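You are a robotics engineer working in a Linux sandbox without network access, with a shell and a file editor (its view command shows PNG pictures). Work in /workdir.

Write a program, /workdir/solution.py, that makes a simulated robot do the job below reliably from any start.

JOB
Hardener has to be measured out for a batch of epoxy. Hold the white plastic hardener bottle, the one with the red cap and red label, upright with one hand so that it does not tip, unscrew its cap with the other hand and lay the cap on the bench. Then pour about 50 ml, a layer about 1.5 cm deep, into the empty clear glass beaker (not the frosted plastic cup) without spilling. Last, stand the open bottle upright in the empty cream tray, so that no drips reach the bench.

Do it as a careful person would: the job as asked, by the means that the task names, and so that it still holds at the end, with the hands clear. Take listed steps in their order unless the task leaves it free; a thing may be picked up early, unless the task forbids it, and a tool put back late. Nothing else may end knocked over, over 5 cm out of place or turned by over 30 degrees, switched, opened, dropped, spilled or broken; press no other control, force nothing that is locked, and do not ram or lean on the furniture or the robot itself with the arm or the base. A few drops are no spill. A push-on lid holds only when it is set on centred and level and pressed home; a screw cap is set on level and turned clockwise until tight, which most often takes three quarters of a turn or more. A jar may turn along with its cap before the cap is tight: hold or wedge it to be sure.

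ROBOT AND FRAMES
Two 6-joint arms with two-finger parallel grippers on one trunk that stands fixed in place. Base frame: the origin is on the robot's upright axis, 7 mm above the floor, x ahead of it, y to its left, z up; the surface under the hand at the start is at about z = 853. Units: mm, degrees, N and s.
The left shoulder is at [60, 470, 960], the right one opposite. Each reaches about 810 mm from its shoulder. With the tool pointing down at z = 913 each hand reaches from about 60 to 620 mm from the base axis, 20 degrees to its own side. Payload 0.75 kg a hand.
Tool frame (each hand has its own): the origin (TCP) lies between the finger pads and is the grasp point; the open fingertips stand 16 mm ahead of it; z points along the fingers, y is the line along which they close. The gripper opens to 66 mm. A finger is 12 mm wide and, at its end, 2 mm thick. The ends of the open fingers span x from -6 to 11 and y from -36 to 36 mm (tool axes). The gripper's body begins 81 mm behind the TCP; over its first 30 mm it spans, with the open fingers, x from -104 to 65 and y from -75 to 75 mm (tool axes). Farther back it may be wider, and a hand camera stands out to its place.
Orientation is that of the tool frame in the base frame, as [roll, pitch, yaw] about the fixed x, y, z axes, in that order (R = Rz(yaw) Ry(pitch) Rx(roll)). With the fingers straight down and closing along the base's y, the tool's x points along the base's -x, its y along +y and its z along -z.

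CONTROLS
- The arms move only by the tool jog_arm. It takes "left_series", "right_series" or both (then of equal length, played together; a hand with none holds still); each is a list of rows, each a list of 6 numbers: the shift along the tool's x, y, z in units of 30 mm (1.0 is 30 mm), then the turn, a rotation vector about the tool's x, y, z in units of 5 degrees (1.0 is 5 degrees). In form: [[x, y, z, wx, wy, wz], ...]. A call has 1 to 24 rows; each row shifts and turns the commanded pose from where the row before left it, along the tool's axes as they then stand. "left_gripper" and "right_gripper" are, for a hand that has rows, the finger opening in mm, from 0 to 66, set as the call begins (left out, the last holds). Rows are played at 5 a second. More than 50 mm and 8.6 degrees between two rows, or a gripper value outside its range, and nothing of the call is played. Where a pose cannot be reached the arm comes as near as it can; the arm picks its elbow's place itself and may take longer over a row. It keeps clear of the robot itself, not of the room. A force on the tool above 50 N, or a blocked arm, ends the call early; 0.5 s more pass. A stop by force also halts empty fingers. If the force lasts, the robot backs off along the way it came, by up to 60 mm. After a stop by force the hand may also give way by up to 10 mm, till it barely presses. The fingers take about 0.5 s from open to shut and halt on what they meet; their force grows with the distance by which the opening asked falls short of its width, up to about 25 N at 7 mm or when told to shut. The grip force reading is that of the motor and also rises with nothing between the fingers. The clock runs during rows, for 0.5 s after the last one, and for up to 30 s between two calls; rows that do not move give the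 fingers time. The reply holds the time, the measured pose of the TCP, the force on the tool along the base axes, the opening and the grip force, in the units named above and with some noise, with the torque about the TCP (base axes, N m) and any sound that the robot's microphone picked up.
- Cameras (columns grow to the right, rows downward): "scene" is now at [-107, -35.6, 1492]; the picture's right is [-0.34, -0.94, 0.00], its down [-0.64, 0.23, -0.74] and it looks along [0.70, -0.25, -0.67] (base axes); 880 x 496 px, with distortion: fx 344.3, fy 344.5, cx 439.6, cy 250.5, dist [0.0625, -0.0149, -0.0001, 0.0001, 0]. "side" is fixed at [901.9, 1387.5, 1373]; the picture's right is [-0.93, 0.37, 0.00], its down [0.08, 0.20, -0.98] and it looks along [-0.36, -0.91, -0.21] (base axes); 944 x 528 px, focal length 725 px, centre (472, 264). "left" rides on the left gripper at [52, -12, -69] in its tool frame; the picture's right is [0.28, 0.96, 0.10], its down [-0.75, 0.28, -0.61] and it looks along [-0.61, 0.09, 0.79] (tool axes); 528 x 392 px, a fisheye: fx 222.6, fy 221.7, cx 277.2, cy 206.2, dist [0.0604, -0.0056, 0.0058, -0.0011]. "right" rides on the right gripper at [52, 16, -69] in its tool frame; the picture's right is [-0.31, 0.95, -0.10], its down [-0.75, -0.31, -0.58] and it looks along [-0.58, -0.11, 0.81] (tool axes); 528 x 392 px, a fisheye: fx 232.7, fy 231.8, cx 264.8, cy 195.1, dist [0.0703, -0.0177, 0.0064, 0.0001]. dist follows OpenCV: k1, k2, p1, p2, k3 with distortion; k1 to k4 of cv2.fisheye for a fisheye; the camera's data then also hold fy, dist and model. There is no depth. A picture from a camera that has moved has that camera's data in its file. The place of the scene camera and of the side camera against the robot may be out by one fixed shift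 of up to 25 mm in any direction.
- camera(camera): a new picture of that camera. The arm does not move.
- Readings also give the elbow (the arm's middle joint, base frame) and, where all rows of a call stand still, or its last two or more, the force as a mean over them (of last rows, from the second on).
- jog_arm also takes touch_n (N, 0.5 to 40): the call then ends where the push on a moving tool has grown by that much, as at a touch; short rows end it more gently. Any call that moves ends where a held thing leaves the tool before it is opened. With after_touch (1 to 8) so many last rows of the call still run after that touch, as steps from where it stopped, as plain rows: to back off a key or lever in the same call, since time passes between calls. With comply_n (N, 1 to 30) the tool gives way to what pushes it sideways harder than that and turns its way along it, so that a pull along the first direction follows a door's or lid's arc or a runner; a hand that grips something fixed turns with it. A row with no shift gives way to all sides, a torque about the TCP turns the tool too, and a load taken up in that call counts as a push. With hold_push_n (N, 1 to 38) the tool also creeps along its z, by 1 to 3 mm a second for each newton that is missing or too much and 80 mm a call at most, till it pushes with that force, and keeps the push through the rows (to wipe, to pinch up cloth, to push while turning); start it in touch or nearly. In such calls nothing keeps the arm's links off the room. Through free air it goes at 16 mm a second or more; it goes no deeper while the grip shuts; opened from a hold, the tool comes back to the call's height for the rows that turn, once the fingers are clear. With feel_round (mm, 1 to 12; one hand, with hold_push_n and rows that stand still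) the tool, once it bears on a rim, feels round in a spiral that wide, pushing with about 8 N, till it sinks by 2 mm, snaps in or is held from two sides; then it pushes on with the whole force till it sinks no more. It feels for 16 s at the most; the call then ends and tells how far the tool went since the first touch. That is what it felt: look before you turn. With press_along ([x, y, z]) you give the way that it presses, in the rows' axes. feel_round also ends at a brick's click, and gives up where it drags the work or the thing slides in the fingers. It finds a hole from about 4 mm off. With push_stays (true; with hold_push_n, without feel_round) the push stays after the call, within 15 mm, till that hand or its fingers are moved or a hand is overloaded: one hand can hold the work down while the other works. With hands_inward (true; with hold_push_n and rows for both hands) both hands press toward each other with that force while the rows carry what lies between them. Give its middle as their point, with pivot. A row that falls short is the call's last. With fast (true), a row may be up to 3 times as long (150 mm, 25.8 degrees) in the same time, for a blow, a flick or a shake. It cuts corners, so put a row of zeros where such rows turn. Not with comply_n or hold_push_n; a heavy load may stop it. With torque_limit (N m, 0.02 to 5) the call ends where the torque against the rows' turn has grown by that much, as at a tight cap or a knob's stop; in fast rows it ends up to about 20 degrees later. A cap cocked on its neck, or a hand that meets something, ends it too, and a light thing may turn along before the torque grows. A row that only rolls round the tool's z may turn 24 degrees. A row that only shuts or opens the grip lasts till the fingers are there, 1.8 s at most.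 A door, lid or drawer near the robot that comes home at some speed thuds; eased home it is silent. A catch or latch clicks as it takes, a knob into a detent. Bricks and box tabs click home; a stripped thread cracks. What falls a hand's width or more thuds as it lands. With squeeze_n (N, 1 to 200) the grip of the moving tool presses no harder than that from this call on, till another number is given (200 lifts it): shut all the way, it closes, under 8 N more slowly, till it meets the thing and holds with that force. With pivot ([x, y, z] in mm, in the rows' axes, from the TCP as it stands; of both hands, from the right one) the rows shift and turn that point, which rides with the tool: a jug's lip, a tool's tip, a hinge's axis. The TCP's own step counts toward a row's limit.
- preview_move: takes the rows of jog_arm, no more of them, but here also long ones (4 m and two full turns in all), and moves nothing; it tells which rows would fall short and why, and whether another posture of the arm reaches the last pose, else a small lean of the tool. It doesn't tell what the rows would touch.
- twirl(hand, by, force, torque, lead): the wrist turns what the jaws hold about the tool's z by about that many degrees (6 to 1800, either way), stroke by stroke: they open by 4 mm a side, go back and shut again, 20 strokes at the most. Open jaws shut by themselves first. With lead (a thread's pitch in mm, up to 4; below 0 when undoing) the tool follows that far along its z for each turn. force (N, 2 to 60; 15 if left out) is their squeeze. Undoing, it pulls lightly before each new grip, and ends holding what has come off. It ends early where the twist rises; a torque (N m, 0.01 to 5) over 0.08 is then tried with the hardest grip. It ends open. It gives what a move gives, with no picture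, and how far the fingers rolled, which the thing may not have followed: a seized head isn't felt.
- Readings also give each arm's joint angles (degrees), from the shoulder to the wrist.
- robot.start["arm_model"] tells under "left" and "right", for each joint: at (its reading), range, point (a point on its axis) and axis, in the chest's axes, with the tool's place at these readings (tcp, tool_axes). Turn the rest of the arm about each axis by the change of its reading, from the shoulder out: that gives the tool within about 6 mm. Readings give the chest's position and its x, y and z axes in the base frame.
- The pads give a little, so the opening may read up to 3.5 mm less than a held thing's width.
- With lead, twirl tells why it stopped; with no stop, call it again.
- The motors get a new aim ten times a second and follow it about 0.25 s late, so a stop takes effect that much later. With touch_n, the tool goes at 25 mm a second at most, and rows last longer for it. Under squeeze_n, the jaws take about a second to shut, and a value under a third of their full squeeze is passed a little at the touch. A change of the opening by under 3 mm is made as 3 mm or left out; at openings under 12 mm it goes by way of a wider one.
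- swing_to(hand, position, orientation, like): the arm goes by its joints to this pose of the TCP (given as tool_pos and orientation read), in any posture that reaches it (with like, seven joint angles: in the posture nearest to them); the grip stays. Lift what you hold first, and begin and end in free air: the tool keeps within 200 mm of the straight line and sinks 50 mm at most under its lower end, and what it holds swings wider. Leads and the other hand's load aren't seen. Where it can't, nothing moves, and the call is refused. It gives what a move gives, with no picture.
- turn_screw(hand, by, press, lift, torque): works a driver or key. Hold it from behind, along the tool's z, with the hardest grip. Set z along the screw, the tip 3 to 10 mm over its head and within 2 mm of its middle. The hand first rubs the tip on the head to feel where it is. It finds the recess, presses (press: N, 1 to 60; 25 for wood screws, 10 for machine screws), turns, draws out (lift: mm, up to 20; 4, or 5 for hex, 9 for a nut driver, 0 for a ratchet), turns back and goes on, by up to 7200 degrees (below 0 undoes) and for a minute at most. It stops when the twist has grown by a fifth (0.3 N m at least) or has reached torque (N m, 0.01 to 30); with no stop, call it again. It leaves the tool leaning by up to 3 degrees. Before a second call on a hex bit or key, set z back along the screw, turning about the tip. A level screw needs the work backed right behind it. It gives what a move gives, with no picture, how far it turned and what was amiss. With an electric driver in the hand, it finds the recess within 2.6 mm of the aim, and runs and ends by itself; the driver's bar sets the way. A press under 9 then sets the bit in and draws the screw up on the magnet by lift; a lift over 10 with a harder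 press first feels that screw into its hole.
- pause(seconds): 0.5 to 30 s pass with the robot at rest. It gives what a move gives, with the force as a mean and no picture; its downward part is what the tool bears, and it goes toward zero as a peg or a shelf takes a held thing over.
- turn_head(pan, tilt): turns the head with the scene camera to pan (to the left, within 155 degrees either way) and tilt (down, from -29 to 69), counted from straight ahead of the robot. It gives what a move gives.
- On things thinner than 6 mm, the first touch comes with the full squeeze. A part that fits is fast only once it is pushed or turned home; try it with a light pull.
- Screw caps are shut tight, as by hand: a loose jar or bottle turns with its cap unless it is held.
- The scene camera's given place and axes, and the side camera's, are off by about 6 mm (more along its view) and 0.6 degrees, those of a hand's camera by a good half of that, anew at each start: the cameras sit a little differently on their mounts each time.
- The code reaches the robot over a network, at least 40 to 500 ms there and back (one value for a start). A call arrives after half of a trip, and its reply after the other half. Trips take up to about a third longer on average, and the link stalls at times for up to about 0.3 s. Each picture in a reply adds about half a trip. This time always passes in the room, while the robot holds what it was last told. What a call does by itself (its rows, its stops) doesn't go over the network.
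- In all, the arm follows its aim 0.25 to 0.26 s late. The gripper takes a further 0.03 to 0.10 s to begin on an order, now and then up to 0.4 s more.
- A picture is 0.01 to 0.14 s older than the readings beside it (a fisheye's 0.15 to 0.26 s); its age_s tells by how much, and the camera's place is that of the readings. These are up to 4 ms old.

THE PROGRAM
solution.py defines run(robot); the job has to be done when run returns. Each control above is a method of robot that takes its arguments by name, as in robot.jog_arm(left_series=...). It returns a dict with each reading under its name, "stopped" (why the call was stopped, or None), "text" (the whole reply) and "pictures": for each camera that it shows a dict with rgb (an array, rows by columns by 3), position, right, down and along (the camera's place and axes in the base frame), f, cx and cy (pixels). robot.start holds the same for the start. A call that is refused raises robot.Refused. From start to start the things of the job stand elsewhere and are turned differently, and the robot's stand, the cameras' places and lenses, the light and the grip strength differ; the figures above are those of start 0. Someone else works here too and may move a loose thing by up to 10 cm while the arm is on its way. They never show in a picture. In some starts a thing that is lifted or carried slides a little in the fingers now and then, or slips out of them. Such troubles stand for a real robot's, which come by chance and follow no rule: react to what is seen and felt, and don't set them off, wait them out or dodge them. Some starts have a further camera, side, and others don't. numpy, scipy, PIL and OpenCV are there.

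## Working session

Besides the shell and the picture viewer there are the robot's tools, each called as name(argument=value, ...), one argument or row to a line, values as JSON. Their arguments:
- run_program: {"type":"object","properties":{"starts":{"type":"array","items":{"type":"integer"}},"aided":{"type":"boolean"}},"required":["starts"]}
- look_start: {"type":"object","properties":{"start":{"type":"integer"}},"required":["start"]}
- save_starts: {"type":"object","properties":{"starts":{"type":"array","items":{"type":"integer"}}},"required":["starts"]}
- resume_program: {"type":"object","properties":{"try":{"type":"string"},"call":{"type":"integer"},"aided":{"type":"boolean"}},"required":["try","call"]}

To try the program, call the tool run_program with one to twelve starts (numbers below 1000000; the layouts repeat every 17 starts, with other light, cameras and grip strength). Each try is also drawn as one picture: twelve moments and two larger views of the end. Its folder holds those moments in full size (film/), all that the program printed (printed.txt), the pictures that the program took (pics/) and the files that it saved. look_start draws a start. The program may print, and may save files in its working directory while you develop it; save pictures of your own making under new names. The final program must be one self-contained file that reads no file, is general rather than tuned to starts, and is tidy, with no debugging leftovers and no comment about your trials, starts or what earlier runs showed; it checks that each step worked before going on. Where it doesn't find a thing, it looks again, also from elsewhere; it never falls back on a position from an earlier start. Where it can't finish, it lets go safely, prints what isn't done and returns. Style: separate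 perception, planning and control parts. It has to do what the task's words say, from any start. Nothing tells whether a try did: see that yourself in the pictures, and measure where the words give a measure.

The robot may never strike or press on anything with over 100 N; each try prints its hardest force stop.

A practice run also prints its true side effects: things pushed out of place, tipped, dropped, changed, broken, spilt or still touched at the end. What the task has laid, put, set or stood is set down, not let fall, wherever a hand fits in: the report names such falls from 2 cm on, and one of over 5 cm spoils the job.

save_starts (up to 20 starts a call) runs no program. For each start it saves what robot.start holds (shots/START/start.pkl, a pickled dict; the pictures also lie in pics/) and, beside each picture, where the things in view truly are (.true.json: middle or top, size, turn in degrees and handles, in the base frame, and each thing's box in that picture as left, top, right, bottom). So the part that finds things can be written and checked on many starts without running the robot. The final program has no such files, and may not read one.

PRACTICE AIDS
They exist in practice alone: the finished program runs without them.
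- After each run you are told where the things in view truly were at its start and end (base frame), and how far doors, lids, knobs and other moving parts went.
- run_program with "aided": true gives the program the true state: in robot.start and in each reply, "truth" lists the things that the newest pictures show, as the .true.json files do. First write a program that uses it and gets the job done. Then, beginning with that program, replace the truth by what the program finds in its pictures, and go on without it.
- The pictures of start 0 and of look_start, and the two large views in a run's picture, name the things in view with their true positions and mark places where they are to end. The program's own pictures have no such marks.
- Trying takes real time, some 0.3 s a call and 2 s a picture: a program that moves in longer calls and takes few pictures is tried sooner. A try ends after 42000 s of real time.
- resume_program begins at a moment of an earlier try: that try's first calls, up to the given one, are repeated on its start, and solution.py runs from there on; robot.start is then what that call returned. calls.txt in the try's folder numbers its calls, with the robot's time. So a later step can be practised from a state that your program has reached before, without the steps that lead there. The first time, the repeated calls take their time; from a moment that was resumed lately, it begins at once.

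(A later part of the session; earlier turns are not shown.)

```bash
cd /workdir/dev; cat p00_head.py p50_control.py
```

```text
"""Measure out hardener: open the bottle, pour 50 ml into the beaker, stand the bottle in the tray.

Units are mm, degrees, N and ml. The parts are: geometry, perception, planning, control, the job.
"""
from dataclasses import dataclass
from functools import cache, cached_property, partial
from itertools import product

import cv2
import numpy as np
from scipy import ndimage
from scipy.spatial.transform import Rotation


class Trouble(Exception):
    """A step that did not work."""


# ======================================================================================
# Geometry
# ======================================================================================

UP = np.array([0.0, 0.0, 1.0])

BOTTLE_RADIUS, BOTTLE_HEIGHT, BOTTLE_WALL, MOUTH_RADIUS = 30.0, 148.0, 1.5, 15.0
BOTTLE_PROFILE = ((0, 27.5), (3.5, 30), (100, 30), (107, 27), (128, 15))  # (height, radius)
LABEL_BAND = (82.0, 100.0)
COLLAR_BAND, COLLAR_RADIUS = (130.0, 132.0), 17.5
CAP_RADIUS, CAP_HEIGHT, CAP_SEAT = 18.0, 16.0, 135.3
BEAKER_RADIUS, BEAKER_BORE, BEAKER_HEIGHT, BEAKER_FLOOR = 34.5, 32.5, 94.0, 2.5
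TRAY_HALF, TRAY_HEIGHT, TRAY_CORNER, TRAY_FLOOR = np.array([85.0, 60.0]), 20.0, 9.0, 4.0

# The straight edges of an open finger, in the tool frame.
FINGER_EDGES = np.array([
    [[-0.5, 33.0, 15.8], [-23.6, 39.2, -48.9]], [[7.6, 33.0, 16.1], [-1.4, 33.0, 16.1]],
    [[9.3, 34.8, 16.4], [20.3, 58.4, -38.4]], [[3.1, 35.1, -2.4], [11.3, 38.9, -42.9]],
    [[2.8, 34.9, -2.8], [-15.9, 39.9, -54.7]], [[-16.1, 40.1, -55.4], [11.7, 40.1, -55.6]]])
OPEN = 66.0

# Balls (x, y, z, radius) that enclose a hand, in the tool frame, the bottle and the cap.
HAND_BALLS = np.array(
    [[x, side * y, z, radius] for side in (-1, 1) for x, y, z, radius in (
        (3, 34, 6, 9), (0, 39, -18, 14), (-2, 46, -45, 22), (0, 54, -90, 30), (0, 18, -95, 32), (56, 13, -76, 12))]
    + [[-45, 0, -125, 22], [-84, 0, -115, 31], [0, 0, -130, 34], [0, 0, -165, 32]], float)
BOTTLE_BALLS = np.array([[0, 0, 22, 33], [0, 0, 55, 32], [0, 0, 90, 32], [0, 0, 135, 20]], float)
CAP_BALLS = np.array([[0, 0, 8, 18]], float)
NO_BALLS = np.zeros((0, 4))


def unit(v):
    v = np.asarray(v, float)
    return v / np.maximum(np.linalg.norm(v, axis=-1, keepdims=True), 1e-12)


def turn(vector):
    """Rotation matrix (or matrices) of a rotation vector in degrees."""
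    return Rotation.from_rotvec(np.asarray(vector, float), degrees=True).as_matrix()


def turn_vector(matrix):
    return Rotation.from_matrix(matrix).as_rotvec(degrees=True)


def turn_between(a, b):
    """The smallest rotation that takes direction a to direction b."""
    return turn(unit(np.cross(a, b)) * angle_between(a, b))


def angle_between(a, b):
    return float(np.degrees(np.arctan2(np.linalg.norm(np.cross(a, b)), np.dot(a, b))))


def bearing(v):
    return float(np.degrees(np.arctan2(v[1], v[0])))


def level(heading):
    """Horizontal unit vector with the given bearing."""
    return np.array([np.cos(np.radians(heading)), np.sin(np.radians(heading)), 0.0])


def hand_axes(heading, dip, roll=0.0):
    """Tool axes with the fingers along a bearing, dipped below level and rolled about themselves."""
    return turn([0, 0, heading]) @ turn([0, 90 + dip, 0]) @ turn([0, 0, roll])


def circle(height, radius, count=48):
    a = np.linspace(0, 2 * np.pi, count, endpoint=False)
    return np.c_[radius * np.cos(a), radius * np.sin(a), np.full(count, float(height))]


def gaps_between(balls, others):
    """The distance from each ball to the nearest of the others."""
    return (np.linalg.norm(balls[:, None, :3] - others[:, :3], axis=-1) - others[:, 3]).min(1, initial=1e3) - balls[:, 3]


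class Pose:
    """A place and three axes."""

    def __init__(self, place=(0, 0, 0), axes=None):
        self.place = np.array(place, float)
        self.axes = np.eye(3) if axes is None else np.array(axes, float)

    def __matmul__(self, other):
        return Pose(self.outward(other.place), self.axes @ other.axes)

    def inverse(self):
        return Pose(-self.place @ self.axes, self.axes.T)

    def outward(self, points):
        return np.asarray(points, float) @ self.axes.T + self.place

    def inward(self, points):
        return (np.asarray(points, float) - self.place) @ self.axes

    def carry(self, balls):
        return np.c_[self.outward(balls[:, :3]), balls[:, 3]]

    def shifted(self, by):
        return Pose(self.place + by, self.axes)

    @property
    def z(self):
        return self.axes[:, 2]


def between(start, end, share):
    return Pose(start.place + share * (end.place - start.place),
                start.axes @ turn(share * turn_vector(start.axes.T @ end.axes)))


def straight(start, end, pace):
    """Poses on the straight way, about pace mm (or a quarter as many degrees) apart."""
    length = max(np.linalg.norm(end.place - start.place), 4 * np.linalg.norm(turn_vector(start.axes.T @ end.axes)))
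    count = max(1, int(np.ceil(length / pace)))
    return [between(start, end, (i + 1) / count) for i in range(count)]


def through(corners, pace):
    return [pose for start, end in zip(corners, corners[1:]) for pose in straight(start, end, pace)]


class Kinematics:
    """Closed form kinematics of an arm: waist, shoulder, elbow, forearm roll, wrist bend, wrist roll."""

    USED = [0, 1, 3, 4, 5, 6]

    def __init__(self, start, hand):
        model = start["arm_model"][hand]
        shoulder, elbow, wrist = np.array(model["point"])[[1, 3, 5]]
        mirror = np.sign(model["axis"][0][2])
        self.signs = np.array([mirror, 1, 1, mirror, 1, mirror])
        self.limits = np.sort(np.array(model["range"])[self.USED] * self.signs[:, None])
        self.shoulder = shoulder + start["chest position"]
        self.upper, self.fore, self.hand = np.linalg.norm([elbow - shoulder, wrist - elbow, model["tcp"] - wrist], axis=1)
        upper = (elbow - shoulder) @ turn([0, 0, mirror * model["at"][0]])
        self.crook = np.degrees(np.arctan2(upper[0], upper[2])) - model["at"][1]

    def links(self, joints):
        """Elbow, wrist and tool pose."""
        waist = turn([0, 0, joints[0]])
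        elbow = self.shoulder + self.upper * (waist @ turn([0, joints[1] + self.crook, 0]))[:, 2]
        forearm = waist @ turn([0, joints[1] + joints[2], 0])
        wrist = elbow + self.fore * forearm[:, 2]
        axes = forearm @ Rotation.from_euler("ZYZ", joints[3:], degrees=True).as_matrix()
        return elbow, wrist, Pose(wrist + self.hand * axes[:, 2], axes)

    def pose(self, joints):
        return self.links(joints)[2]

    def balls(self, joints):
        """Balls that enclose the hand and the arm."""
        elbow, wrist, tool = self.links(joints)
        arm = np.vstack([np.linspace(wrist, elbow, 8), np.linspace(elbow, self.shoulder, 7)[1:-2]])
        return np.vstack([tool.carry(HAND_BALLS), np.c_[arm, np.full(len(arm), 36)]])

    def joints(self, pose, twist=0.0):
        """Joint angles for a tool pose, with the forearm's roll near a given twist; None if it is out of reach."""
        span = pose.place - self.hand * pose.z - self.shoulder
        length = np.linalg.norm(span)
        if not 100 < length < self.upper + self.fore:
            return None
        lean = angle_between(UP, span)
        near, far = (np.degrees(np.arccos((a * a + length ** 2 - b * b) / (2 * a * length)))
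                     for a, b in ((self.upper, self.fore), (self.fore, self.upper)))
        shoulder = lean - near - self.crook
        wrist = (turn([0, 0, bearing(span)]) @ turn([0, lean + far, 0])).T @ pose.axes
        twist = twist + (bearing(wrist[:, 2]) - twist + 90) % 180 - 90
        rest = turn([0, 0, -twist]) @ wrist
        joints = np.array([bearing(span), shoulder, lean + far - shoulder, twist,
                           np.degrees(np.arctan2(rest[0, 2], rest[2, 2])), np.degrees(np.arctan2(rest[1, 0], rest[1, 1]))])
        return joints if np.all((joints > self.limits[:, 0]) & (joints < self.limits[:, 1])) else None


# ======================================================================================
# Control
# ======================================================================================

STILL = [0.0] * 6


class Rig:
    """The robot with its newest readings."""

    def __init__(self, robot):
        self.robot, self.readings = robot, robot.start

    @property
    def time(self):
        return self.readings["time_s"]

    def do(self, control, **arguments):
        try:
            self.readings = getattr(self.robot, control)(**arguments)
        except self.robot.Refused as refusal:
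            raise Trouble(f"{control} was refused: {refusal}") from refusal
        return self.readings

    def picture(self, camera):
        return self.robot.camera(camera=camera)["pictures"][camera]


class Arm:
    """One arm, driven in the frame in which the things are located.

    The hand does not lie where the motors report it. Its camera tells the errors: an offset for each
    joint, a shift of the whole arm, and a small remainder that holds near the place of the last look.
    """

    def __init__(self, rig, hand, widths):
        self.rig, self.hand = rig, hand
        self.widths = widths  # the least and the most that the opening reads with a proper grip
        self.kinematics = Kinematics(rig.robot.start, hand)
        self.errors = np.zeros(9)
        self.doubt = np.diag([0.8, 1.0, 1.5, 3.0, 3.0, 3.0, 12.0, 12.0, 12.0])  # rows of likely errors
        self.remainder = Pose()
        self.mount = Pose()  # from the camera's stated seat on the hand to its true one
        self.aim = self.reading
        self.sag = np.zeros(6)    # the lag of each joint beyond the expected one
        self.sense = np.zeros(6)  # the way in which each joint turned last
        self.load = self.held = None  # the thing in the hand, and its pose in the tool frame

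    def read(self, name):
        return self.rig.readings[f"{self.hand}_{name}"]

    @property
    def reading(self):
        return Pose(self.read("tool_pos"), Rotation.from_euler("xyz", self.read("orientation"), degrees=True).as_matrix())

    @property
    def joints(self):
        coarse = np.array(self.read("joint angles"))[Kinematics.USED] * self.kinematics.signs
        fine = self.kinematics.joints(self.reading, coarse[3])
        return fine if fine is not None and abs(fine - coarse).max() < 3 else coarse

    @property
    def pose(self):
        return self.remainder @ self.pose_with(self.errors)

    @property
    def load_pose(self):
        return self.pose @ self.held

    @property
    def holds(self):
        return self.widths[0] < self.read("gripper_width") < self.widths[1]

    @property
    def carries(self):
        return bool(self.load and not self.load.pose)

    def distance(self, pose):
        return float(np.linalg.norm(self.pose.place - pose.place))

    def pose_with(self, errors):
        return self.kinematics.pose(self.joints + errors[:6]).shifted(errors[6:])

    def joints_for(self, pose, twist=0.0):
        joints = self.kinematics.joints((self.remainder.inverse() @ pose).shifted(-self.errors[6:]), twist)
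        return None if joints is None else joints - self.errors[:6]

    def balls(self, joints=None):
        balls = self.kinematics.balls((self.joints if joints is None else joints) + self.errors[:6])
        return (self.remainder @ Pose(self.errors[6:])).carry(balls)

    # ---- Seeing

    def calibrate_camera(self):
        """Find the camera's true seat from the open fingers in its picture. Tells if they showed well."""
        view = View(self.rig.picture(self.hand), self.reading.inverse())
        fit = fit_pose([view], finger_outline, Pose(), np.diag([3.5] * 3 + [0.3] * 3), view.pose.place, 4)
        if fit.support > 0.55:
            self.mount = fit.pose.inverse()
        return fit.support > 0.55

    def look(self, tool=None):
        return View(self.rig.picture(self.hand), (tool or self.pose) @ self.mount @ self.reading.inverse())

    def freedom(self, slack):
        """The shifts and turns of the tool that its likely errors cause, and some slack (mm) beyond them."""
        tool = self.pose_with(self.errors)
        moved = [self.pose_with(self.errors + 0.01 * row) for row in self.doubt]
        rows = [100 * np.r_[m.place - tool.place, turn_vector(m.axes @ tool.axes.T)] for m in moved]
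        return np.vstack([rows, slack * np.diag([1.0] * 3 + [0.3] * 3)])

    def learn(self, fit, tool, limit):
        """Take a fit as telling that the tool is at a pose, unless it is weak or moves the tool beyond a limit."""
        dbg('  learn', self.hand, round(fit.support, 2), 'moved', tool.place - self.pose.place, turn_vector(tool.axes @ self.pose.axes.T), 'chi', round(np.linalg.norm(fit.steps), 1))
        if fit.support < WEAK_SUPPORT or self.distance(tool) > limit:
            return False
        self.errors = self.errors + fit.steps[:9] @ self.doubt
        self.doubt = np.linalg.cholesky(fit.covariance[:9, :9]).T @ self.doubt
        self.remainder = tool @ self.pose_with(self.errors).inverse()
        return True

    def register(self, things, limit):
        """Look at things that stand at known places, and learn from it where the hand is."""
        tool = self.pose_with(self.errors)
        fit = fit_pose([self.look(tool)], together(things), Pose(), -self.freedom(2), tool.place, 4)
        return self.learn(fit, fit.pose.inverse() @ tool, limit)

    def observe(self, views, limit):
        """Learn where the hand is from how other cameras show what it holds."""
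        tool = self.pose_with(self.errors)
        fit = fit_pose(views, self.load.shape, tool @ self.held, self.freedom(7), tool.place, 4)
        return self.learn(fit, fit.pose @ self.held.inverse(), limit)

    def inspect(self):
        """See with the hand's own camera how the load lies in the fingers. Tells if it shows there."""
        view, sunk = self.look(Pose()), self.held.shifted(-22 * UP @ self.pose.axes)
        slight, wide = np.diag([4.0, 0.7, 2.5, 0, 2.0, 1.0]), np.diag([10.0, 0.7, 6.0, 0, 7.0, 1.0])
        fits = [fit_pose([view], self.load.shape, self.held, slight, np.zeros(3), 3)]
        if fits[0].support < 0.65:
            fits += [fit_pose([view], self.load.shape, guess, wide, np.zeros(3), 3) for guess in (self.held, sunk)]
        fit = max(fits, key=lambda fit: fit.support)
        dbg('  inspect', self.load.name, round(fit.support, 2), 'tcp in thing', fit.pose.inverse().place, 'axis', fit.pose.z * 57.3, 'slid', fit.pose.inverse().place - self.held.inverse().place, round(angle_between(fit.pose.z, self.held.z), 1))
        if fit.support > WEAK_SUPPORT:
            self.held = fit.pose
        return fit.support > WEAK_SUPPORT

    # ---- Moving

    def jog(self, rows, **options):
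        """Play rows. Tells why they were stopped, if they were."""
        return self.rig.do("jog_arm", **{f"{self.hand}_series": rows}, **options)["stopped"]

    def grip(self, opening, squeeze=200):
        self.jog([STILL] * 4, **{f"{self.hand}_gripper": float(opening)}, squeeze_n=squeeze)

    def pinch(self, squeeze=200):
        """Grip, without asking for an opening so small that the fingers would snatch at a thing that slips."""
        self.grip(self.widths[0] - 3, squeeze)
        if not self.holds:
            raise Trouble(f"the {self.hand} hand has missed its grip")

    def aim_for(self, joints, sense):
        """The pose to ask for so that the joints come to rest at these angles, against weight and friction."""
        elbow, wrist, tool = self.kinematics.links(joints)
        lever = np.dot([0.6, 0.6, 0.4], [elbow, wrist, tool.place] - self.kinematics.shoulder) @ level(joints[0]) / 1050
        lever *= 1 + self.load.heft if self.carries else 1
        droop = np.array([0, 2.45 * lever, 0.47, 0, 0.1, 0])
        play = np.array([0.13, 0.38 + 1.38 * lever, 0.47, 0.15, 0.22, 0.2])
        return self.kinematics.pose(joints - droop + sense * play + self.sag)

    def expect_no_stop(self, stopped):
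        if stopped:
            self.aim = self.reading
            raise Trouble(f"the {self.hand} hand was stopped: {stopped}")

    def roll(self, angle, pace):
        """Turn the last joint alone, by pace degrees a row."""
        count = int(np.clip(np.ceil(abs(angle) / pace), 1, 24))
        stopped = self.jog([[0, 0, 0, 0, 0, angle / count / 5]] * count)
        self.aim = rolled(self.aim, angle)
        self.sense[5] = np.sign(angle)
        self.expect_no_stop(stopped)

    def reach(self, pose, twist=0.0):
        joints = self.joints_for(pose, twist)
        if joints is None:
            raise Trouble(f"the {self.hand} arm cannot reach {np.round(pose.place)}")
        return joints

    def swing(self, goal):
        """Go by the joints, through free air."""
        joints, self.sag = self.reach(goal), np.zeros(6)
        sense = np.sign(joints - self.joints)
        aim = self.aim_for(joints, sense)
        stopped = self.rig.do("swing_to", hand=self.hand, position=aim.place.tolist(),
                              orientation=Rotation.from_matrix(aim.axes).as_euler("xyz", degrees=True).tolist(),
                              like=np.insert(joints * self.kinematics.signs, 2, 0).tolist())["stopped"]
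        self.aim, self.sense = aim, sense
        self.expect_no_stop(stopped)

    def follow(self, path, learn=True):
        """Lead the tool through poses, one a row, with each joint's lag allowed for. Tells why it stopped early."""
        joints, rows, aim, sense, travel = self.joints, [], self.aim, self.sense, np.zeros(6)
        for pose in path:
            following = self.reach(pose, joints[3])
            step = following - joints
            travel = np.where(step * travel > 0, travel + step, step)
            sense = np.where(abs(travel) > 0.08, np.sign(travel), sense)
            self.sag = self.sag * np.exp(-abs(step) / 25)
            joints, last, aim = following, aim, self.aim_for(following, sense)
            rows += rows_between(last, aim)
        rows.append(STILL)
        for first in range(0, len(rows), 24):
            stopped = self.jog(rows[first:first + 24])
            if stopped:
                self.aim = self.reading
                return stopped
        self.aim, self.sense = aim, sense
        dbg('SAG', self.hand, int(learn), len(rows), *np.round([*self.joints, *(self.kinematics.joints(aim, joints[3]) - self.joints), *sense, *travel, self.read('gripper_width'), *(self.pose.place - path[-1].place)], 2))
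        if learn:
            self.sag = np.clip(self.sag + joints - self.joints, -3, 3)
        return None

    def move(self, *corners, pace=20.0, learn=True):
        self.expect_no_stop(self.follow(through([self.pose, *corners], pace), learn))

    def settle(self, goal, pace=10.0, tolerance=1.5):
        for _ in range(4):
            self.move(goal, pace=pace)
            if self.distance(goal) < tolerance:
                break
        dbg('  settle', self.hand, _, self.pose.place - goal.place, turn_vector(self.pose.axes @ goal.axes.T), 'q', self.joints)

    def set_down(self, place):
        """Lower the load onto a place, upright and in short steps, until it bears on the surface."""
        goal = standing(self.held, place, self.pose.axes)
        self.settle(goal.shifted(26 * UP), tolerance=3)
        self.move(goal.shifted(12 * UP), pace=5)
        for height in np.arange(9, -20, -2.5):
            aim = goal.shifted(height * UP)
            stopped = self.follow([aim], learn=False)
            dbg('     down', height, self.pose.place - aim.place, self.read('force'))
            if stopped or self.pose.place[2] - aim.place[2] > 4:
                self.follow([self.pose], learn=False)
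                return
        raise Trouble(f"the {self.hand} hand met no surface")


def rows_between(start, end):
    rows = []
    for pose in straight(start, end, 33):
        step = start.inverse() @ pose
        rows.append(np.r_[step.place / 30, turn_vector(step.axes) / 5].tolist())
        start = pose
    return rows
```

```bash
cd /workdir/dev; cat p60_job.py
```

```text
# ======================================================================================
# The job
# ======================================================================================

HEAD_VIEWS = ((0, 48), (22, 52), (-22, 52), (0, 62))  # (pan, tilt)
BODY_WIDTHS, TOP_WIDTHS = (50.0, 62.0), (22.0, 38.0)  # of a grip on the bottle's body, and on its cap or neck
WANTED_DEPTH = 15.0
TILT_BACK = 6.0  # ends the flow
ATTEMPTS = 12


class Job:
    """The steps of the job. After a setback the hands back off, look again and go on from what is done."""

    def __init__(self, robot):
        self.rig, self.bench = Rig(robot), Bench()
        self.left, self.right = Arm(self.rig, "left", BODY_WIDTHS), Arm(self.rig, "right", TOP_WIDTHS)
        self.arms = self.left, self.right
        self.planner = Planner(self.bench, *self.arms)
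        self.depth = 0.0  # of the hardener in the beaker
        self.opened = self.cap_laid = False

    @property
    def poured(self):
        return self.depth > WANTED_DEPTH - 1.6

    @property
    def in_tray(self):
        bottle, tray = self.bench.bottle, self.bench.tray
        if not (bottle.pose and bottle.seen):
            return False
        return bool(np.all(abs(tray.pose.inward(bottle.pose.place)[:2]) < TRAY_HALF - BOTTLE_RADIUS + 3))

    # ---- Looking

    def look(self, arm=None):
        """The view of a hand's camera, or else of the head's."""
        view = arm.look() if arm else View(self.rig.picture("scene"))
        return self.bench.relate(view, np.vstack([other.balls() for other in self.arms if other is not arm]))

    def loads(self):
        return np.vstack([NO_BALLS] + [arm.load_pose.carry(arm.load.balls) for arm in self.arms if arm.carries])

    def track(self, view, things):
        """Tells if any of the things has moved."""
        view.hidden |= view.cover_balls(self.loads(), 6)
        return max(self.bench.track(view, thing) for thing in things) > 10

    def chart(self, view):
        self.bench.chart(view, view.cover_balls(np.vstack([self.left.balls(), self.right.balls(), self.loads()]), 35))

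    def head_views(self):
        for pan, tilt in HEAD_VIEWS:
            self.rig.do("turn_head", pan=pan, tilt=tilt)
            yield self.look()

    def other_views(self, thing):
        if self.right.distance(thing.pose) < 450 and not self.right.load:
            yield self.look(self.right)
        yield from self.head_views()

    def survey(self):
        """Find the things, and learn where the hands are in relation to them."""
        for arm in self.arms:
            calibrated = arm.calibrate_camera()
            arm.swing(PARKED[arm.hand])
            if not calibrated:
                arm.calibrate_camera()
        for view in self.head_views():
            if self.bench.discover(view):
                self.chart(view)
                for arm in self.arms:
                    arm.register(self.bench.things, 60)
                return
        raise Trouble("the bottle, the beaker and the tray are not all to be seen")

    def review(self, needed=None):
        """Look at everything again, from elsewhere too if the needed thing does not show. Tells if anything moved."""
        view = self.look()
        changed = self.track(view, self.bench.things)
        if needed and not needed.seen:
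            for other in self.other_views(needed):
                changed |= self.track(other, [needed])
                if needed.seen:
                    break
            else:
                raise Trouble(f"the {needed.name} is not to be seen")
        self.chart(view)
        return changed

    def expect_no_change(self, needed=None):
        if self.review(needed):
            raise Trouble("something on the bench has been moved")

    def home_in(self, arm, thing, limit):
        if not arm.register([thing], limit):
            raise Trouble(f"the {arm.hand} hand does not see the {thing.name} where it was")

    def locate_bottle(self):
        """See how the bottle lies in the left hand, and from two other sides where it is."""
        arm, balls = self.left, np.vstack([self.left.balls(), self.right.balls()])
        arm.inspect()
        views = [view.hide_before(arm.pose.place, balls) for view in (View(self.rig.picture("scene")), self.right.look())]
        if not arm.observe(views, 35):
            raise Trouble("the bottle does not show where the left hand should have it")

    # ---- Handling

    def grasp(self, arm, thing):
        arm.grip(0, squeeze=6)
        arm.pinch()
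        arm.load, arm.held = thing, arm.pose.inverse() @ thing.pose
        arm.inspect()
        dbg('held', arm.read('gripper_width'), *truth())

    def carry(self, arm, corners):
        """Take the load along a way in short stages, and see after each that the load and the bench are as planned."""
        planned = arm.held.carry(arm.load.balls)
        arm.load.pose = None
        for stage in [corners[1], *through(corners[1:], 80)]:
            arm.settle(stage, pace=12, tolerance=10)
            if not arm.holds:
                raise Trouble(f"the {arm.load.name} has slipped out")
            arm.inspect()
            if np.linalg.norm(arm.held.carry(arm.load.balls) - planned, axis=1).max() > 12:
                raise Trouble(f"the {arm.load.name} has slid in the fingers")
            self.expect_no_change()
        dbg('carried', arm.load_pose.place, arm.pose.place - corners[-1].place, arm.joints, *truth())

    def put_down(self, arm, place):
        thing = arm.load
        arm.set_down(place)
        thing.pose = Pose([*arm.load_pose.place[:2], place[2]])
        dbg('set down', thing.name, thing.pose.place, *truth())
        self.withdraw(arm)
        self.review(thing)
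        dbg('left', thing.name, thing.pose.place, *truth())

    def deliver(self, arm, corners):
        place = (corners[-1] @ arm.held).place
        self.carry(arm, corners[:-1])
        self.put_down(arm, place)

    def withdraw(self, arm):
        """Let go, and park the hand."""
        arm.load = arm.held = None
        if arm.distance(PARKED[arm.hand]) > 50:
            arm.grip(OPEN)
            if arm.pose.place[2] < self.bench.height + OVERHEAD + 15:
                way = [drawn_back(arm.pose, *step) for step in RETREAT] if arm is self.left else self.planner.ascent(arm.pose)
                arm.move(*way, pace=10)
            arm.swing(PARKED[arm.hand])

    # ---- Opening

    def reach_cap(self, thing, grip):
        """Bring the open fingers down around the cap, steering by the thing that it is on, or by itself."""
        arm = self.right
        hover, above = self.planner.ascent(grip)
        arm.swing(above)
        self.expect_no_change()
        arm.register(self.bench.things, 35)
        for pose, limit in ((hover, 20), (backed_off(grip, 20), 10), (grip, 8)):
            arm.settle(pose)
            self.home_in(arm, thing, limit)
        if arm.distance(grip) > 1.5:
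            arm.settle(grip)

    def fetch_bottle(self):
        """Take the bottle by its top to where the hands can work on it, unless it stands there."""
        arm, bottle = self.right, self.bench.bottle
        self.review(bottle)
        place = self.planner.workplace(not self.opened)
        if np.linalg.norm(place - bottle.pose.place) > 1:
            dbg('relocate', bottle.pose.place, place)
            grip, goal = self.planner.fetching(place)
            self.reach_cap(bottle, grip)
            self.grasp(arm, bottle)
            self.deliver(arm, cheapest([self.planner.route(arm, standing(arm.held, place, goal.axes))], "to carry the bottle"))

    def hold_bottle(self):
        arm, bottle, grip = self.left, self.bench.bottle, self.planner.hold()
        above, *stops, _ = (drawn_back(grip, *step) for step in APPROACH)
        arm.swing(Pose(drawn_back(above, 60, 10).place, hand_axes(bearing(grip.z), 50)))
        arm.register(self.bench.things, 35)
        arm.swing(above)
        for pose, limit in zip(stops, (22, 10, 8)):
            self.expect_no_change()
            arm.settle(pose, tolerance=limit / 6)
            self.home_in(arm, bottle, limit)
        arm.settle(stops[-1])
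        arm.move(grip, pace=8)
        self.home_in(arm, bottle, 8)
        if arm.distance(grip) > 2.5:
            arm.settle(grip, tolerance=2.5)
        self.grasp(arm, bottle)

    def take_bottle(self):
        if not self.left.load:
            self.fetch_bottle()
            self.hold_bottle()

    def mark_opened(self, opened):
        self.opened = opened
        self.bench.bottle.shape = partial(bottle_outline, capped=not opened)

    def unscrew(self):
        arm = self.right
        self.reach_cap(self.bench.bottle, self.planner.unscrewing())
        for stroke in range(6):
            if stroke:
                arm.grip(2 * CAP_RADIUS + 12)
                arm.roll(STROKE, 22.5)
            arm.pinch()
            arm.roll(-STROKE, 15)
            dbg('  stroke', arm.read('gripper_width'), *truth())
        seat, foot = arm.pose, self.left.load_pose
        arm.load, arm.held = self.bench.cap, seat.inverse() @ Pose(seat.place - (CAP_HEIGHT - 2) * UP)
        self.mark_opened(True)
        arm.move(seat.shifted(CAP_LIFT * UP), pace=4, learn=False)
        self.left.inspect()
        dbg('lift', arm.pose.place - seat.place, self.left.load_pose.place - foot.place, arm.read('gripper_width'), *truth())
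        if not arm.holds or (arm.pose.place - seat.place - self.left.load_pose.place + foot.place)[2] < CAP_LIFT / 2:
            arm.move(seat, pace=5, learn=False)
            arm.grip(OPEN)
            raise Trouble("the cap has not come off")
        arm.settle(seat.shifted(CAP_LIFT * UP), tolerance=4)

    def lay_cap(self):
        arm, cap = self.right, self.bench.cap
        if not arm.load:
            self.cap_laid = True  # a cap that has slipped out stays where it lies if it cannot be picked up
            self.review(cap)
            self.reach_cap(cap, self.planner.retrieving())
            self.grasp(arm, cap)
            self.cap_laid = False
        self.deliver(arm, self.planner.resting(arm))
        self.cap_laid = True

    # ---- Pouring

    def keep_watch(self, watch):
        """Bring the right hand's camera down beside the beaker."""
        arm = self.right
        arm.swing(watch.shifted(WATCH_RISE * UP))
        for rise in (WATCH_RISE / 2, 0):
            self.expect_no_change(self.bench.beaker)
            arm.register(self.bench.things, 20)
            arm.settle(watch.shifted(rise * UP), pace=15, tolerance=4)
        self.expect_no_change(self.bench.beaker)

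    def aim_mouth(self, axes, tilt, rise):
        """Put the hand where the lip will be over the beaker, as the cameras show the two."""
        arm, beaker = self.left, self.bench.beaker
        for _ in range(5):
            self.locate_bottle()
            goal = rolled(pouring_station(arm.held, beaker.pose.place, axes), tilt).shifted(rise * UP)
            dbg('aim', arm.pose.place - goal.place, 'rel', arm.load_pose.outward(74 * UP) - beaker.pose.place, *truth())
            if arm.distance(goal) < 4 + rise / 4:
                return
            arm.settle(goal, pace=8, tolerance=2.5)
            self.expect_no_change(beaker)
        raise Trouble("the bottle's mouth does not come to rest over the beaker")

    def dose(self, gauge, tilt):
        """Tilt the bottle by sips, each when the last has run out, until the layer is deep enough. Tells the tilt."""
        history, sipped = [], -np.inf
        while tilt < LAST_TILT and len(history) < 150:
            now, self.depth = self.rig.time, gauge.read(self.right.look())
            then, earlier = next(((t, d) for t, d in reversed(history) if t < now - 1.0), (now - 1.0, self.depth))
            history.append((now, self.depth))
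            rise, missing = max(0.0, self.depth - earlier) / (now - then), WANTED_DEPTH - self.depth
            dbg('   dose', now, round(tilt, 1), round(self.left.joints[5], 2), round(self.depth, 2), round(rise, 2))
            if missing - 0.7 * rise < 0.8:
                break
            if self.depth and (now - sipped < 1.5 or missing < 7 * rise):
                self.rig.do("pause", seconds=0.5)
                continue
            if not self.depth:
                self.expect_no_change(self.bench.beaker)
            step = min(tilt_step(tilt, np.clip(missing, 4, 8) if self.depth else 15), 4)
            self.left.roll(step, 2)
            tilt, sipped = tilt + step, self.rig.time
        return tilt

    def pour(self):
        arm = self.left
        self.review()
        corners, watch = self.planner.pouring()
        self.carry(arm, corners)
        self.keep_watch(watch)
        arm.roll(DRY_TILT, 4)
        self.aim_mouth(corners[-1].axes, DRY_TILT, DRY_RISE)
        gauge = Gauge(self.right.look(), self.bench.beaker.pose.place, self.depth)
        dbg('GAUGE', mark_gauge(self))
        arm.roll(AIM_TILT - DRY_TILT, 2)
        self.aim_mouth(corners[-1].axes, AIM_TILT, 0)
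        tilt = AIM_TILT
        for top_up in range(3):
            if top_up:
                arm.roll(TILT_BACK - 1.5, 2)
                tilt += TILT_BACK - 1.5
            try:
                tilt = self.dose(gauge, tilt) - TILT_BACK
            finally:
                arm.roll(-TILT_BACK, 6)
            self.rig.do("pause", seconds=2)
            self.depth = gauge.read(self.right.look())
            dbg('POURED', self.depth, tilt)
            if self.poured:
                break
        self.raise_bottle()
        if not self.poured:
            raise Trouble("too little has run into the beaker")

    def raise_bottle(self):
        """Lift the tilted bottle clear of the beaker and turn it upright, with the other hand out of its way."""
        arm = self.left
        arm.move(rolled(arm.pose.shifted(DRY_RISE * UP), -TILT_BACK), pace=6)
        self.withdraw(self.right)
        arm.move(arm.pose.shifted((STATION_RISE - DRY_RISE) * UP), pace=12)
        arm.roll((bearing(UP @ arm.pose.axes) - bearing(arm.held.z) + 180) % 360 - 180, 5)

    # ---- Putting away

    def stand_in_tray(self):
        arm, bench = self.left, self.bench
        self.review()
        corners = self.planner.tray_route()
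        place = (corners[-1] @ arm.held).place - TRAY_HOVER * UP
        self.right.swing(self.planner.lookout(corners))
        self.right.register(bench.things, 25)
        self.carry(arm, corners)
        self.expect_no_change(bench.tray)
        self.locate_bottle()
        dbg('tray place', bench.tray.pose.inward(place), 'now', bench.tray.pose.inward(arm.load_pose.place), *truth())
        self.put_down(arm, place)
        self.withdraw(self.right)
        if not self.in_tray:
            raise Trouble("the bottle does not stand in the tray")

    # ---- The whole

    def back_off(self):
        """Free the hands, but for a lifted load that is still on its way, and see how things stand."""
        left, right, bench = self.left, self.right, self.bench
        for arm in self.arms:
            if arm.carries and (not arm.holds or arm.load_pose.place[2] < bench.height + 8):
                arm.load.pose = bench.below(arm.load_pose)
        if left.carries and angle_between(left.load_pose.z, UP) > 30:
            self.raise_bottle()
        for arm in (right, left):
            if not arm.carries:
                self.withdraw(arm)
        view = next(self.head_views())
        self.track(view, bench.things)
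        if bench.bottle.pose and bench.bottle.seen and not self.cap_laid and not right.carries and bench.shows_capped(view):
            self.mark_opened(False)
            bench.cap.pose = None
        self.chart(view)
        if right.load is bench.bottle:
            self.deliver(right, self.planner.resting(right))
        if left.carries and not self.poured and is_askew(left.held):
            self.deliver(left, self.planner.resting(left))
        if left.carries and not (bench.tray if self.poured else bench.beaker).seen:
            self.carry(left, self.planner.resting(left, BEAKER_HEIGHT + 30))

    def work(self):
        if not self.bench.tray.pose:
            self.survey()
            dbg('#', checkpoint(self), *truth())
        if not self.opened:
            self.take_bottle()
            self.unscrew()
            dbg('#', checkpoint(self))
        if not self.cap_laid:
            self.lay_cap()
            dbg('#', checkpoint(self))
        if not self.poured:
            self.take_bottle()
            self.pour()
            dbg('#', checkpoint(self))
        if not self.in_tray:
            self.take_bottle()
            self.stand_in_tray()

    def give_up(self):
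        self.back_off()
        for arm in self.arms:
            if arm.carries:
                self.deliver(arm, self.planner.resting(arm))

    def report(self):
        steps = {"the cap is not unscrewed": self.opened, "the cap is not seen on the bench": self.cap_laid and self.bench.cap.seen,
                 "the 50 ml are not poured": self.poured, "the bottle does not stand in the tray": self.in_tray}
        undone = [text for text, done in steps.items() if not done]
        print("Not done: " + "; ".join(undone) + "." if undone else "Done.", f"The hardener stands {self.depth:.1f} mm deep.")


def run(robot):
    job = Job(robot)
    dbg('#', restore(job))
    for attempt in range(ATTEMPTS):
        try:
            if attempt:
                job.back_off()
            job.work()
            break
        except Trouble as trouble:
            dbg('SETBACK', len(REC.log), trouble, *truth())
            dbg('#', checkpoint(job, True))
            print("Setback:", trouble)
    else:
        try:
            job.give_up()
        except Trouble as trouble:
            print("The hands could not be cleared:", trouble)
    job.report()
```

```bash
cd /workdir/dev; cat p30_plan.py
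```

```text
# ======================================================================================
# Planning
# ======================================================================================

PARKED = {"left": Pose([250, 400, 1130], hand_axes(-55, 75)), "right": Pose([250, -400, 1130], hand_axes(55, 75))}
GRIP_HEIGHT, GRIP_DIP = 82.0, 10.0
APPROACH = ((85, 140), (85, 5), (55, 0), (25, 0), (0, 0))  # (back, up) on the way to the grip on the bottle
RETREAT = ((20, 25), (40, 85), (70, 150))
STROKE = 90.0         # of the hand that unscrews
CAP_LIFT = 36.0       # takes the cap clear of the neck
STATION_RISE = 75.0   # the bottle comes to the beaker this far above where it pours
DRY_RISE = 22.0       # and stays this far above it until the lower finger has swung clear of the rim
DRY_TILT, AIM_TILT, LAST_TILT = 50.0, 65.0, 103.0
TRAY_HOVER = 45.0
WATCH_RISE = 150.0
OVERHEAD = 185.0      # a hand that points down is clear of the bottle at this height


def body_grip(place, heading):
    """The hand on the body of a bottle that stands at a place."""
    return Pose(place + GRIP_HEIGHT * UP + 3 * level(heading), hand_axes(heading, GRIP_DIP))


def is_askew(held):
    """Whether the bottle lies in the fingers far from how a grip on its body takes it."""
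    proper = body_grip(np.zeros(3), 0).inverse()
    return abs(held.inverse().place[2] - GRIP_HEIGHT) > 12 or angle_between(held.z, proper.z) > 10


def drawn_back(pose, back, up):
    return pose.shifted(up * UP - back * level(bearing(pose.z)))


def cap_grip(place, heading, dip=90.0):
    """The hand on the cap of a bottle that stands at a place."""
    axes = hand_axes(heading, dip)
    return Pose(place + (CAP_SEAT + CAP_HEIGHT / 2) * UP - 8 * axes[:, 2], axes)


def backed_off(pose, distance):
    return pose.shifted(-distance * pose.z)


def rolled(pose, angle):
    return pose @ Pose(axes=turn([0, 0, angle]))


def standing(held, place, axes):
    """The pose of a hand, near the given axes, that has what it holds upright at a place."""
    axes = turn_between(axes @ held.z, UP) @ axes
    return Pose(place - axes @ held.place, axes)


def pouring_station(held, beaker, axes):
    """The pose from which a mere roll of the hand brings the bottle's lip over the beaker, the fingers clear of its rim."""
    bottle = rolled(Pose(axes=axes), 85) @ held
    stream = bottle.outward((BOTTLE_HEIGHT + 9) * UP) + MOUTH_RADIUS * unit(bottle.z * bottle.z[2] - UP)
    station = Pose(beaker + (BEAKER_HEIGHT + 38) * UP - stream, axes)
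    rim = np.insert(beaker + circle(BEAKER_HEIGHT, BEAKER_RADIUS), 3, 3.0, axis=1)
    while min(gaps_between(rolled(station, tilt).carry(HAND_BALLS), rim).min() for tilt in (AIM_TILT, 75, 85)) < 10:
        station = station.shifted(UP)
    return station


@cache
def capacities():
    """Tilts, and how much the bottle keeps at each."""
    inside = np.mgrid[-29:29:0.2, -29:30:2, 3:BOTTLE_HEIGHT:2.5].reshape(3, -1).T
    heights, radii = np.transpose(BOTTLE_PROFILE + ((BOTTLE_HEIGHT, MOUTH_RADIUS),))
    inside = inside[np.hypot(*inside.T[:2]) < np.interp(inside[:, 2], heights, radii - BOTTLE_WALL)]
    x, _, z = (inside - [MOUTH_RADIUS - BOTTLE_WALL, 0, BOTTLE_HEIGHT]).T
    return np.sort(np.degrees(np.arctan2(-z, -x))), np.arange(len(x), 0, -1) / 1000


def tilt_step(tilt, amount):
    """The further tilt that lets an amount out of a bottle that is about to run."""
    tilts, kept = capacities()
    return float(np.interp(amount - np.interp(tilt, tilts, kept), -kept, tilts) - tilt)


def shortfall(value, wanted, scale):
    return float(np.sum(np.square(np.clip(wanted - value, 0, None) / scale)))


def cheapest(options, what):
    """The best of (cost, plan) options."""
    cost, plan = min(options, key=lambda option: option[0], default=(np.inf, None))
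    dbg('  plan', what, round(cost, 1))
    if cost == np.inf:
        raise Trouble(f"there is no free way {what}")
    return plan


class Planner:
    """Chooses places, grips and ways that the arms reach with ease and that keep them clear of everything."""

    def __init__(self, bench, left, right):
        self.bench, self.left, self.right = bench, left, right

    def strains(self, arm, poses, load=NO_BALLS, others=NO_BALLS, sights=NO_BALLS, twist=0.0):
        """How badly each of a sequence of poses suits an arm. The load is in the tool frame."""
        costs = []
        for pose in poses:
            joints = arm.joints_for(pose, twist)
            if joints is None:
                return np.array([np.inf])
            twist, own = joints[3], arm.balls(joints)
            balls = np.vstack([own, pose.carry(load)])
            gaps = np.minimum(self.bench.gaps(balls), gaps_between(balls, others))
            if gaps.min() < -12:
                return np.array([np.inf])
            costs.append(shortfall(gaps, 28, 9) + shortfall(gaps.min(), 8, 2)
                         + shortfall(gaps_between(own, sights).min(), 0, 12)
                         + shortfall(joints[2] - arm.kinematics.crook, 52, 7) + shortfall(abs(joints[4]), 20, 7)
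                         + shortfall(abs(joints[:, None] - arm.kinematics.limits), 10, 3))
        return np.array(costs)

    def outward(self, arm, place):
        return bearing(place - arm.kinematics.shoulder)

    def free_places(self, near, room):
        """Places with that much bare wood around them, the nearest first."""
        places = near * [1, 1, 0] + self.bench.height * UP + grid(360, 20)
        places = places[self.bench.room(places) > room]
        return places[np.argsort(np.linalg.norm(places - near, axis=1))]

    def route(self, arm, goal, others=NO_BALLS, onward=()):
        """The cost and the corners of the best way to carry a thing: up, across bare wood if it can, and down."""
        def raised(pose, height):
            return pose.shifted(max(0.0, self.bench.height + height - (pose @ arm.held).place[2]) * UP)

        start, load = arm.pose, arm.held.carry(arm.load.balls)
        best, across = (np.inf, None), level(bearing(goal.place - start.place) + 90)
        ways = product((30, 75, 125, 175), (30, 75, 125, 175), (0, -90, 90), (0.5, 0.1, 0.9))
        for effort, (first, last, bend, share) in sorted(((w[0] + w[1] + abs(w[2])) / 100 + abs(w[3] - 0.5), w) for w in ways):
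            if effort > best[0]:
                break
            begin, end = raised(start, first), raised(goal, last)
            middle = Pose((begin.place + end.place) / 2 + bend * across, between(begin, end, share).axes)
            corners = [start, begin, middle, end, goal]
            way = through(corners, 40)
            cost = effort + self.strains(arm, [*way, *onward], load, others, twist=arm.joints[3])[:len(way)].sum() / 4
            cost += shortfall(self.bench.room(np.array([(pose @ arm.held).place for pose in way])), BOTTLE_RADIUS, 50)
            best = min(best, (cost, corners), key=lambda option: option[0])
        return best

    def hold_options(self, place):
        for swerve in range(-40, 41, 10):
            grip = body_grip(place, self.outward(self.left, place) + swerve)
            poses = [drawn_back(grip, *step) for step in APPROACH[:2] + ((0, 0), (0, 30))]
            yield self.strains(self.left, poses).max() + (swerve / 30) ** 2, grip

    def unscrew_options(self, place, others):
        for swerve in range(-150, 61, 30):
            grip = cap_grip(place, self.outward(self.right, place) + swerve)
            poses = [backed_off(grip, CAP_LIFT)] + [rolled(grip, -share * STROKE) for share in (0, 0.5, 1)]
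            yield self.strains(self.right, poses, others=others).max() + ((swerve + 45) / 150) ** 2, grip

    def workplace(self, capped):
        """Where the hands can work on the bottle: where it stands, unless another place is clearly better."""
        here, options = self.bench.bottle.pose.place, [(np.inf, None)]
        for place in [here, *self.free_places(here, 64)]:
            effort = 0 if place is here else (4 if capped else 12) + np.linalg.norm(place - here) / 100
            if effort > min(cost for cost, _ in options):
                break
            if capped or place is not here:
                above = backed_off(cap_grip(place, self.outward(self.right, place)), CAP_LIFT)
                effort += self.strains(self.right, [above]).max()
            if effort < np.inf:
                options.append((effort + min(cost for cost, _ in self.hold_options(place)), place))
        return cheapest(options, "to work on the bottle")

    def hold(self):
        return cheapest(self.hold_options(self.bench.bottle.pose.place), "to hold the bottle")

    def unscrewing(self):
        return cheapest(self.unscrew_options(self.bench.bottle.pose.place, self.left.balls()), "to the cap")

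    def fetching(self, place):
        """The grip from above that takes the bottle to a place, and the pose that sets it down there."""
        here, options = self.bench.bottle.pose.place, []
        for dip, swerve in product(range(90, 39, -10), (0, -25, 25)):
            grips = [cap_grip(spot, self.outward(self.right, spot) + swerve, dip) for spot in (here, place)]
            poses = [pose for grip in grips for pose in (backed_off(grip, CAP_LIFT), grip, grip.shifted(30 * UP))]
            options.append((self.strains(self.right, poses).max() + (90 - dip) / 15 + abs(swerve) / 25, grips))
        return cheapest(options, "to move the bottle")

    def retrieving(self):
        """The grip on the cap where it lies on the bench."""
        place = self.bench.cap.pose.place - (CAP_SEAT - 3) * UP
        others, options = self.bench.bottle.pose.carry(BOTTLE_BALLS), []
        for swerve in range(-150, 151, 30):
            grip = cap_grip(place, self.outward(self.right, place) + swerve)
            options.append((self.strains(self.right, [*self.ascent(grip), grip], others=others).max() + abs(swerve) / 150, grip))
        return cheapest(options, "to pick up the cap")

    def ascent(self, pose):
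        """The corners of the right hand's way up from among the things."""
        clear = backed_off(pose, CAP_LIFT)
        clear = clear.shifted(max(0.0, self.bench.height + OVERHEAD - clear.place[2]) * UP)
        return clear, clear.shifted(45 * UP - 50 * level(self.outward(self.right, clear.place)))

    def resting(self, arm, hover=0.0):
        """The way to (or above) a free place for what a hand carries, where it hides neither the beaker nor the tray."""
        bench, options = self.bench, [(np.inf, None)]
        here, beaker = bench.below(arm.load_pose).place, bench.beaker.pose.place
        others = np.vstack([(self.right if arm is self.left else self.left).balls(),
                            bench.bottle.pose.carry(BOTTLE_BALLS) if bench.bottle.pose else NO_BALLS])
        sights = self.sight_lines([*beaker, 90], [*bench.tray.pose.place, 120]) if arm is self.left else NO_BALLS
        for place in self.free_places(here, 45):
            effort = np.linalg.norm(place - here) / 100
            if effort > min(cost for cost, _ in options):
                break
            effort += shortfall(bench.room(place), 75, 12) + shortfall(np.linalg.norm(place - beaker), 240, 60)
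            for swerve in (0, -25, 25) if arm is self.left else (0, -45, -90):
                heading = self.outward(arm, place) - self.outward(arm, here) + swerve
                goal = standing(arm.held, place, turn([0, 0, heading]) @ arm.pose.axes)
                poses = [goal.shifted(height * UP) for height in (170, 85, 0)]
                strain = self.strains(arm, poses, others=others + [0, 0, 0, 12], sights=sights).max()
                options.append((effort + abs(swerve) / 200 + strain, goal))
        goal = cheapest(options, f"to put the {arm.load.name} down")
        return cheapest([self.route(arm, goal.shifted(hover * UP), others)], f"to carry the {arm.load.name}")

    def sight_lines(self, *targets, eye=None):
        """Balls along the lines from an eye, by default the head camera, to (x, y, z, radius) targets."""
        return np.vstack([np.linspace(target, [*(self.bench.eye if eye is None else eye), 0], 30)[1:18] for target in targets])

    def pouring(self):
        """The way of the bottle to the beaker, and the pose from which the other hand's camera watches the level."""
        arm, held, beaker, options = self.left, self.left.held, self.bench.beaker.pose.place, []
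        load = held.carry(BOTTLE_BALLS)
        sights = self.sight_lines([*beaker + BEAKER_HEIGHT * UP, 30], [*beaker + (BEAKER_HEIGHT + 60) * UP, 25])
        for swerve in range(-60, 61, 10):
            axes = standing(held, beaker, hand_axes(self.outward(arm, beaker) + swerve, GRIP_DIP)).axes
            station = pouring_station(held, beaker, axes)
            poses = [rolled(station.shifted(rise * UP), tilt) for rise, tilt in (
                (STATION_RISE, 0), (STATION_RISE, DRY_TILT), (DRY_RISE, DRY_TILT), (0, AIM_TILT), (0, 80), (0, LAST_TILT))]
            options.append((self.strains(arm, poses, load).mean() + self.strains(arm, poses[:4], sights=sights).mean() * 2, poses))
        routes = []
        for cost, poses in sorted(options, key=lambda option: option[0])[:4]:
            effort, corners = self.route(arm, poses[0], onward=poses)
            routes.append((cost + effort, (corners, poses)))
        corners, poses = cheapest(routes, "to the beaker")
        others = np.vstack([pose.carry(np.vstack([HAND_BALLS, load])) for pose in poses])
        options = []
        for swerve, dip, distance in product(range(-60, 61, 15), (40, 50, 60), (110, 140, 180)):
            heading = self.outward(self.right, beaker) + swerve
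            watch = Pose(beaker + 48 * UP - distance * level(heading), hand_axes(heading, dip))
            poses = [watch.shifted(share * WATCH_RISE * UP) for share in (1, 0.5, 0)]
            cost = self.strains(self.right, poses, others=others).max() + self.strains(self.right, [watch], sights=sights).max()
            cost += shortfall(self.bench.room(beaker - 85 * level(heading)), 20, 10)
            options.append((cost + distance / 25 + abs(swerve) / 60 + abs(dip - 50) / 15, watch))
        return corners, cheapest(options, "to watch the beaker")

    def tray_route(self):
        """The way of the bottle to just above its place in the tray."""
        arm, held, options = self.left, self.left.held, []
        for x, y, swerve in product((-30, -15, 0, 15, 30), (-9, 0, 9), range(-60, 61, 10)):
            place = self.bench.tray.pose.outward([x, y, TRAY_FLOOR])
            grip = standing(held, place, hand_axes(self.outward(arm, place) + swerve, GRIP_DIP))
            hover = grip.shifted(TRAY_HOVER * UP)
            cost = self.strains(arm, [hover, grip], held.carry(BOTTLE_BALLS[2:])).max()
            retreat = [drawn_back(grip, *step) for step in RETREAT]
            options.append((cost + self.strains(arm, retreat).mean() + (x / 20) ** 2 + (y / 5) ** 2, hover))
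        routes = []
        for cost, hover in sorted(options, key=lambda option: option[0])[:6]:
            effort, corners = self.route(arm, hover)
            routes.append((cost + effort, corners))
        return cheapest(routes, "to the tray")

    def lookout(self, corners):
        """A pose of the right hand, clear of the bottle's way, from which its camera shows the tray."""
        tray, options = self.bench.tray.pose.place, []
        hand = np.vstack([HAND_BALLS, self.left.held.carry(BOTTLE_BALLS)])
        others = np.vstack([pose.carry(hand + [0, 0, 0, 30]) for pose in [corners[0], *through(corners, 60)]])
        sights = self.sight_lines([*tray + GRIP_HEIGHT * UP, 80])
        for swerve, distance in product(range(-60, 61, 20), range(200, 500, 40)):
            heading = self.outward(self.right, tray) + swerve
            pose = Pose(tray + (OVERHEAD + 45) * UP - distance * level(heading), hand_axes(heading, 75))
            clearness = gaps_between(corners[-1].carry(HAND_BALLS), self.sight_lines([*tray, 50], eye=pose.place))
            cost = self.strains(self.right, [pose], others=others, sights=sights).max() + shortfall(clearness, 0, 30)
            options.append((cost + distance / 50 + abs(swerve) / 60, pose))
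        return cheapest(options, "to watch the tray")
```

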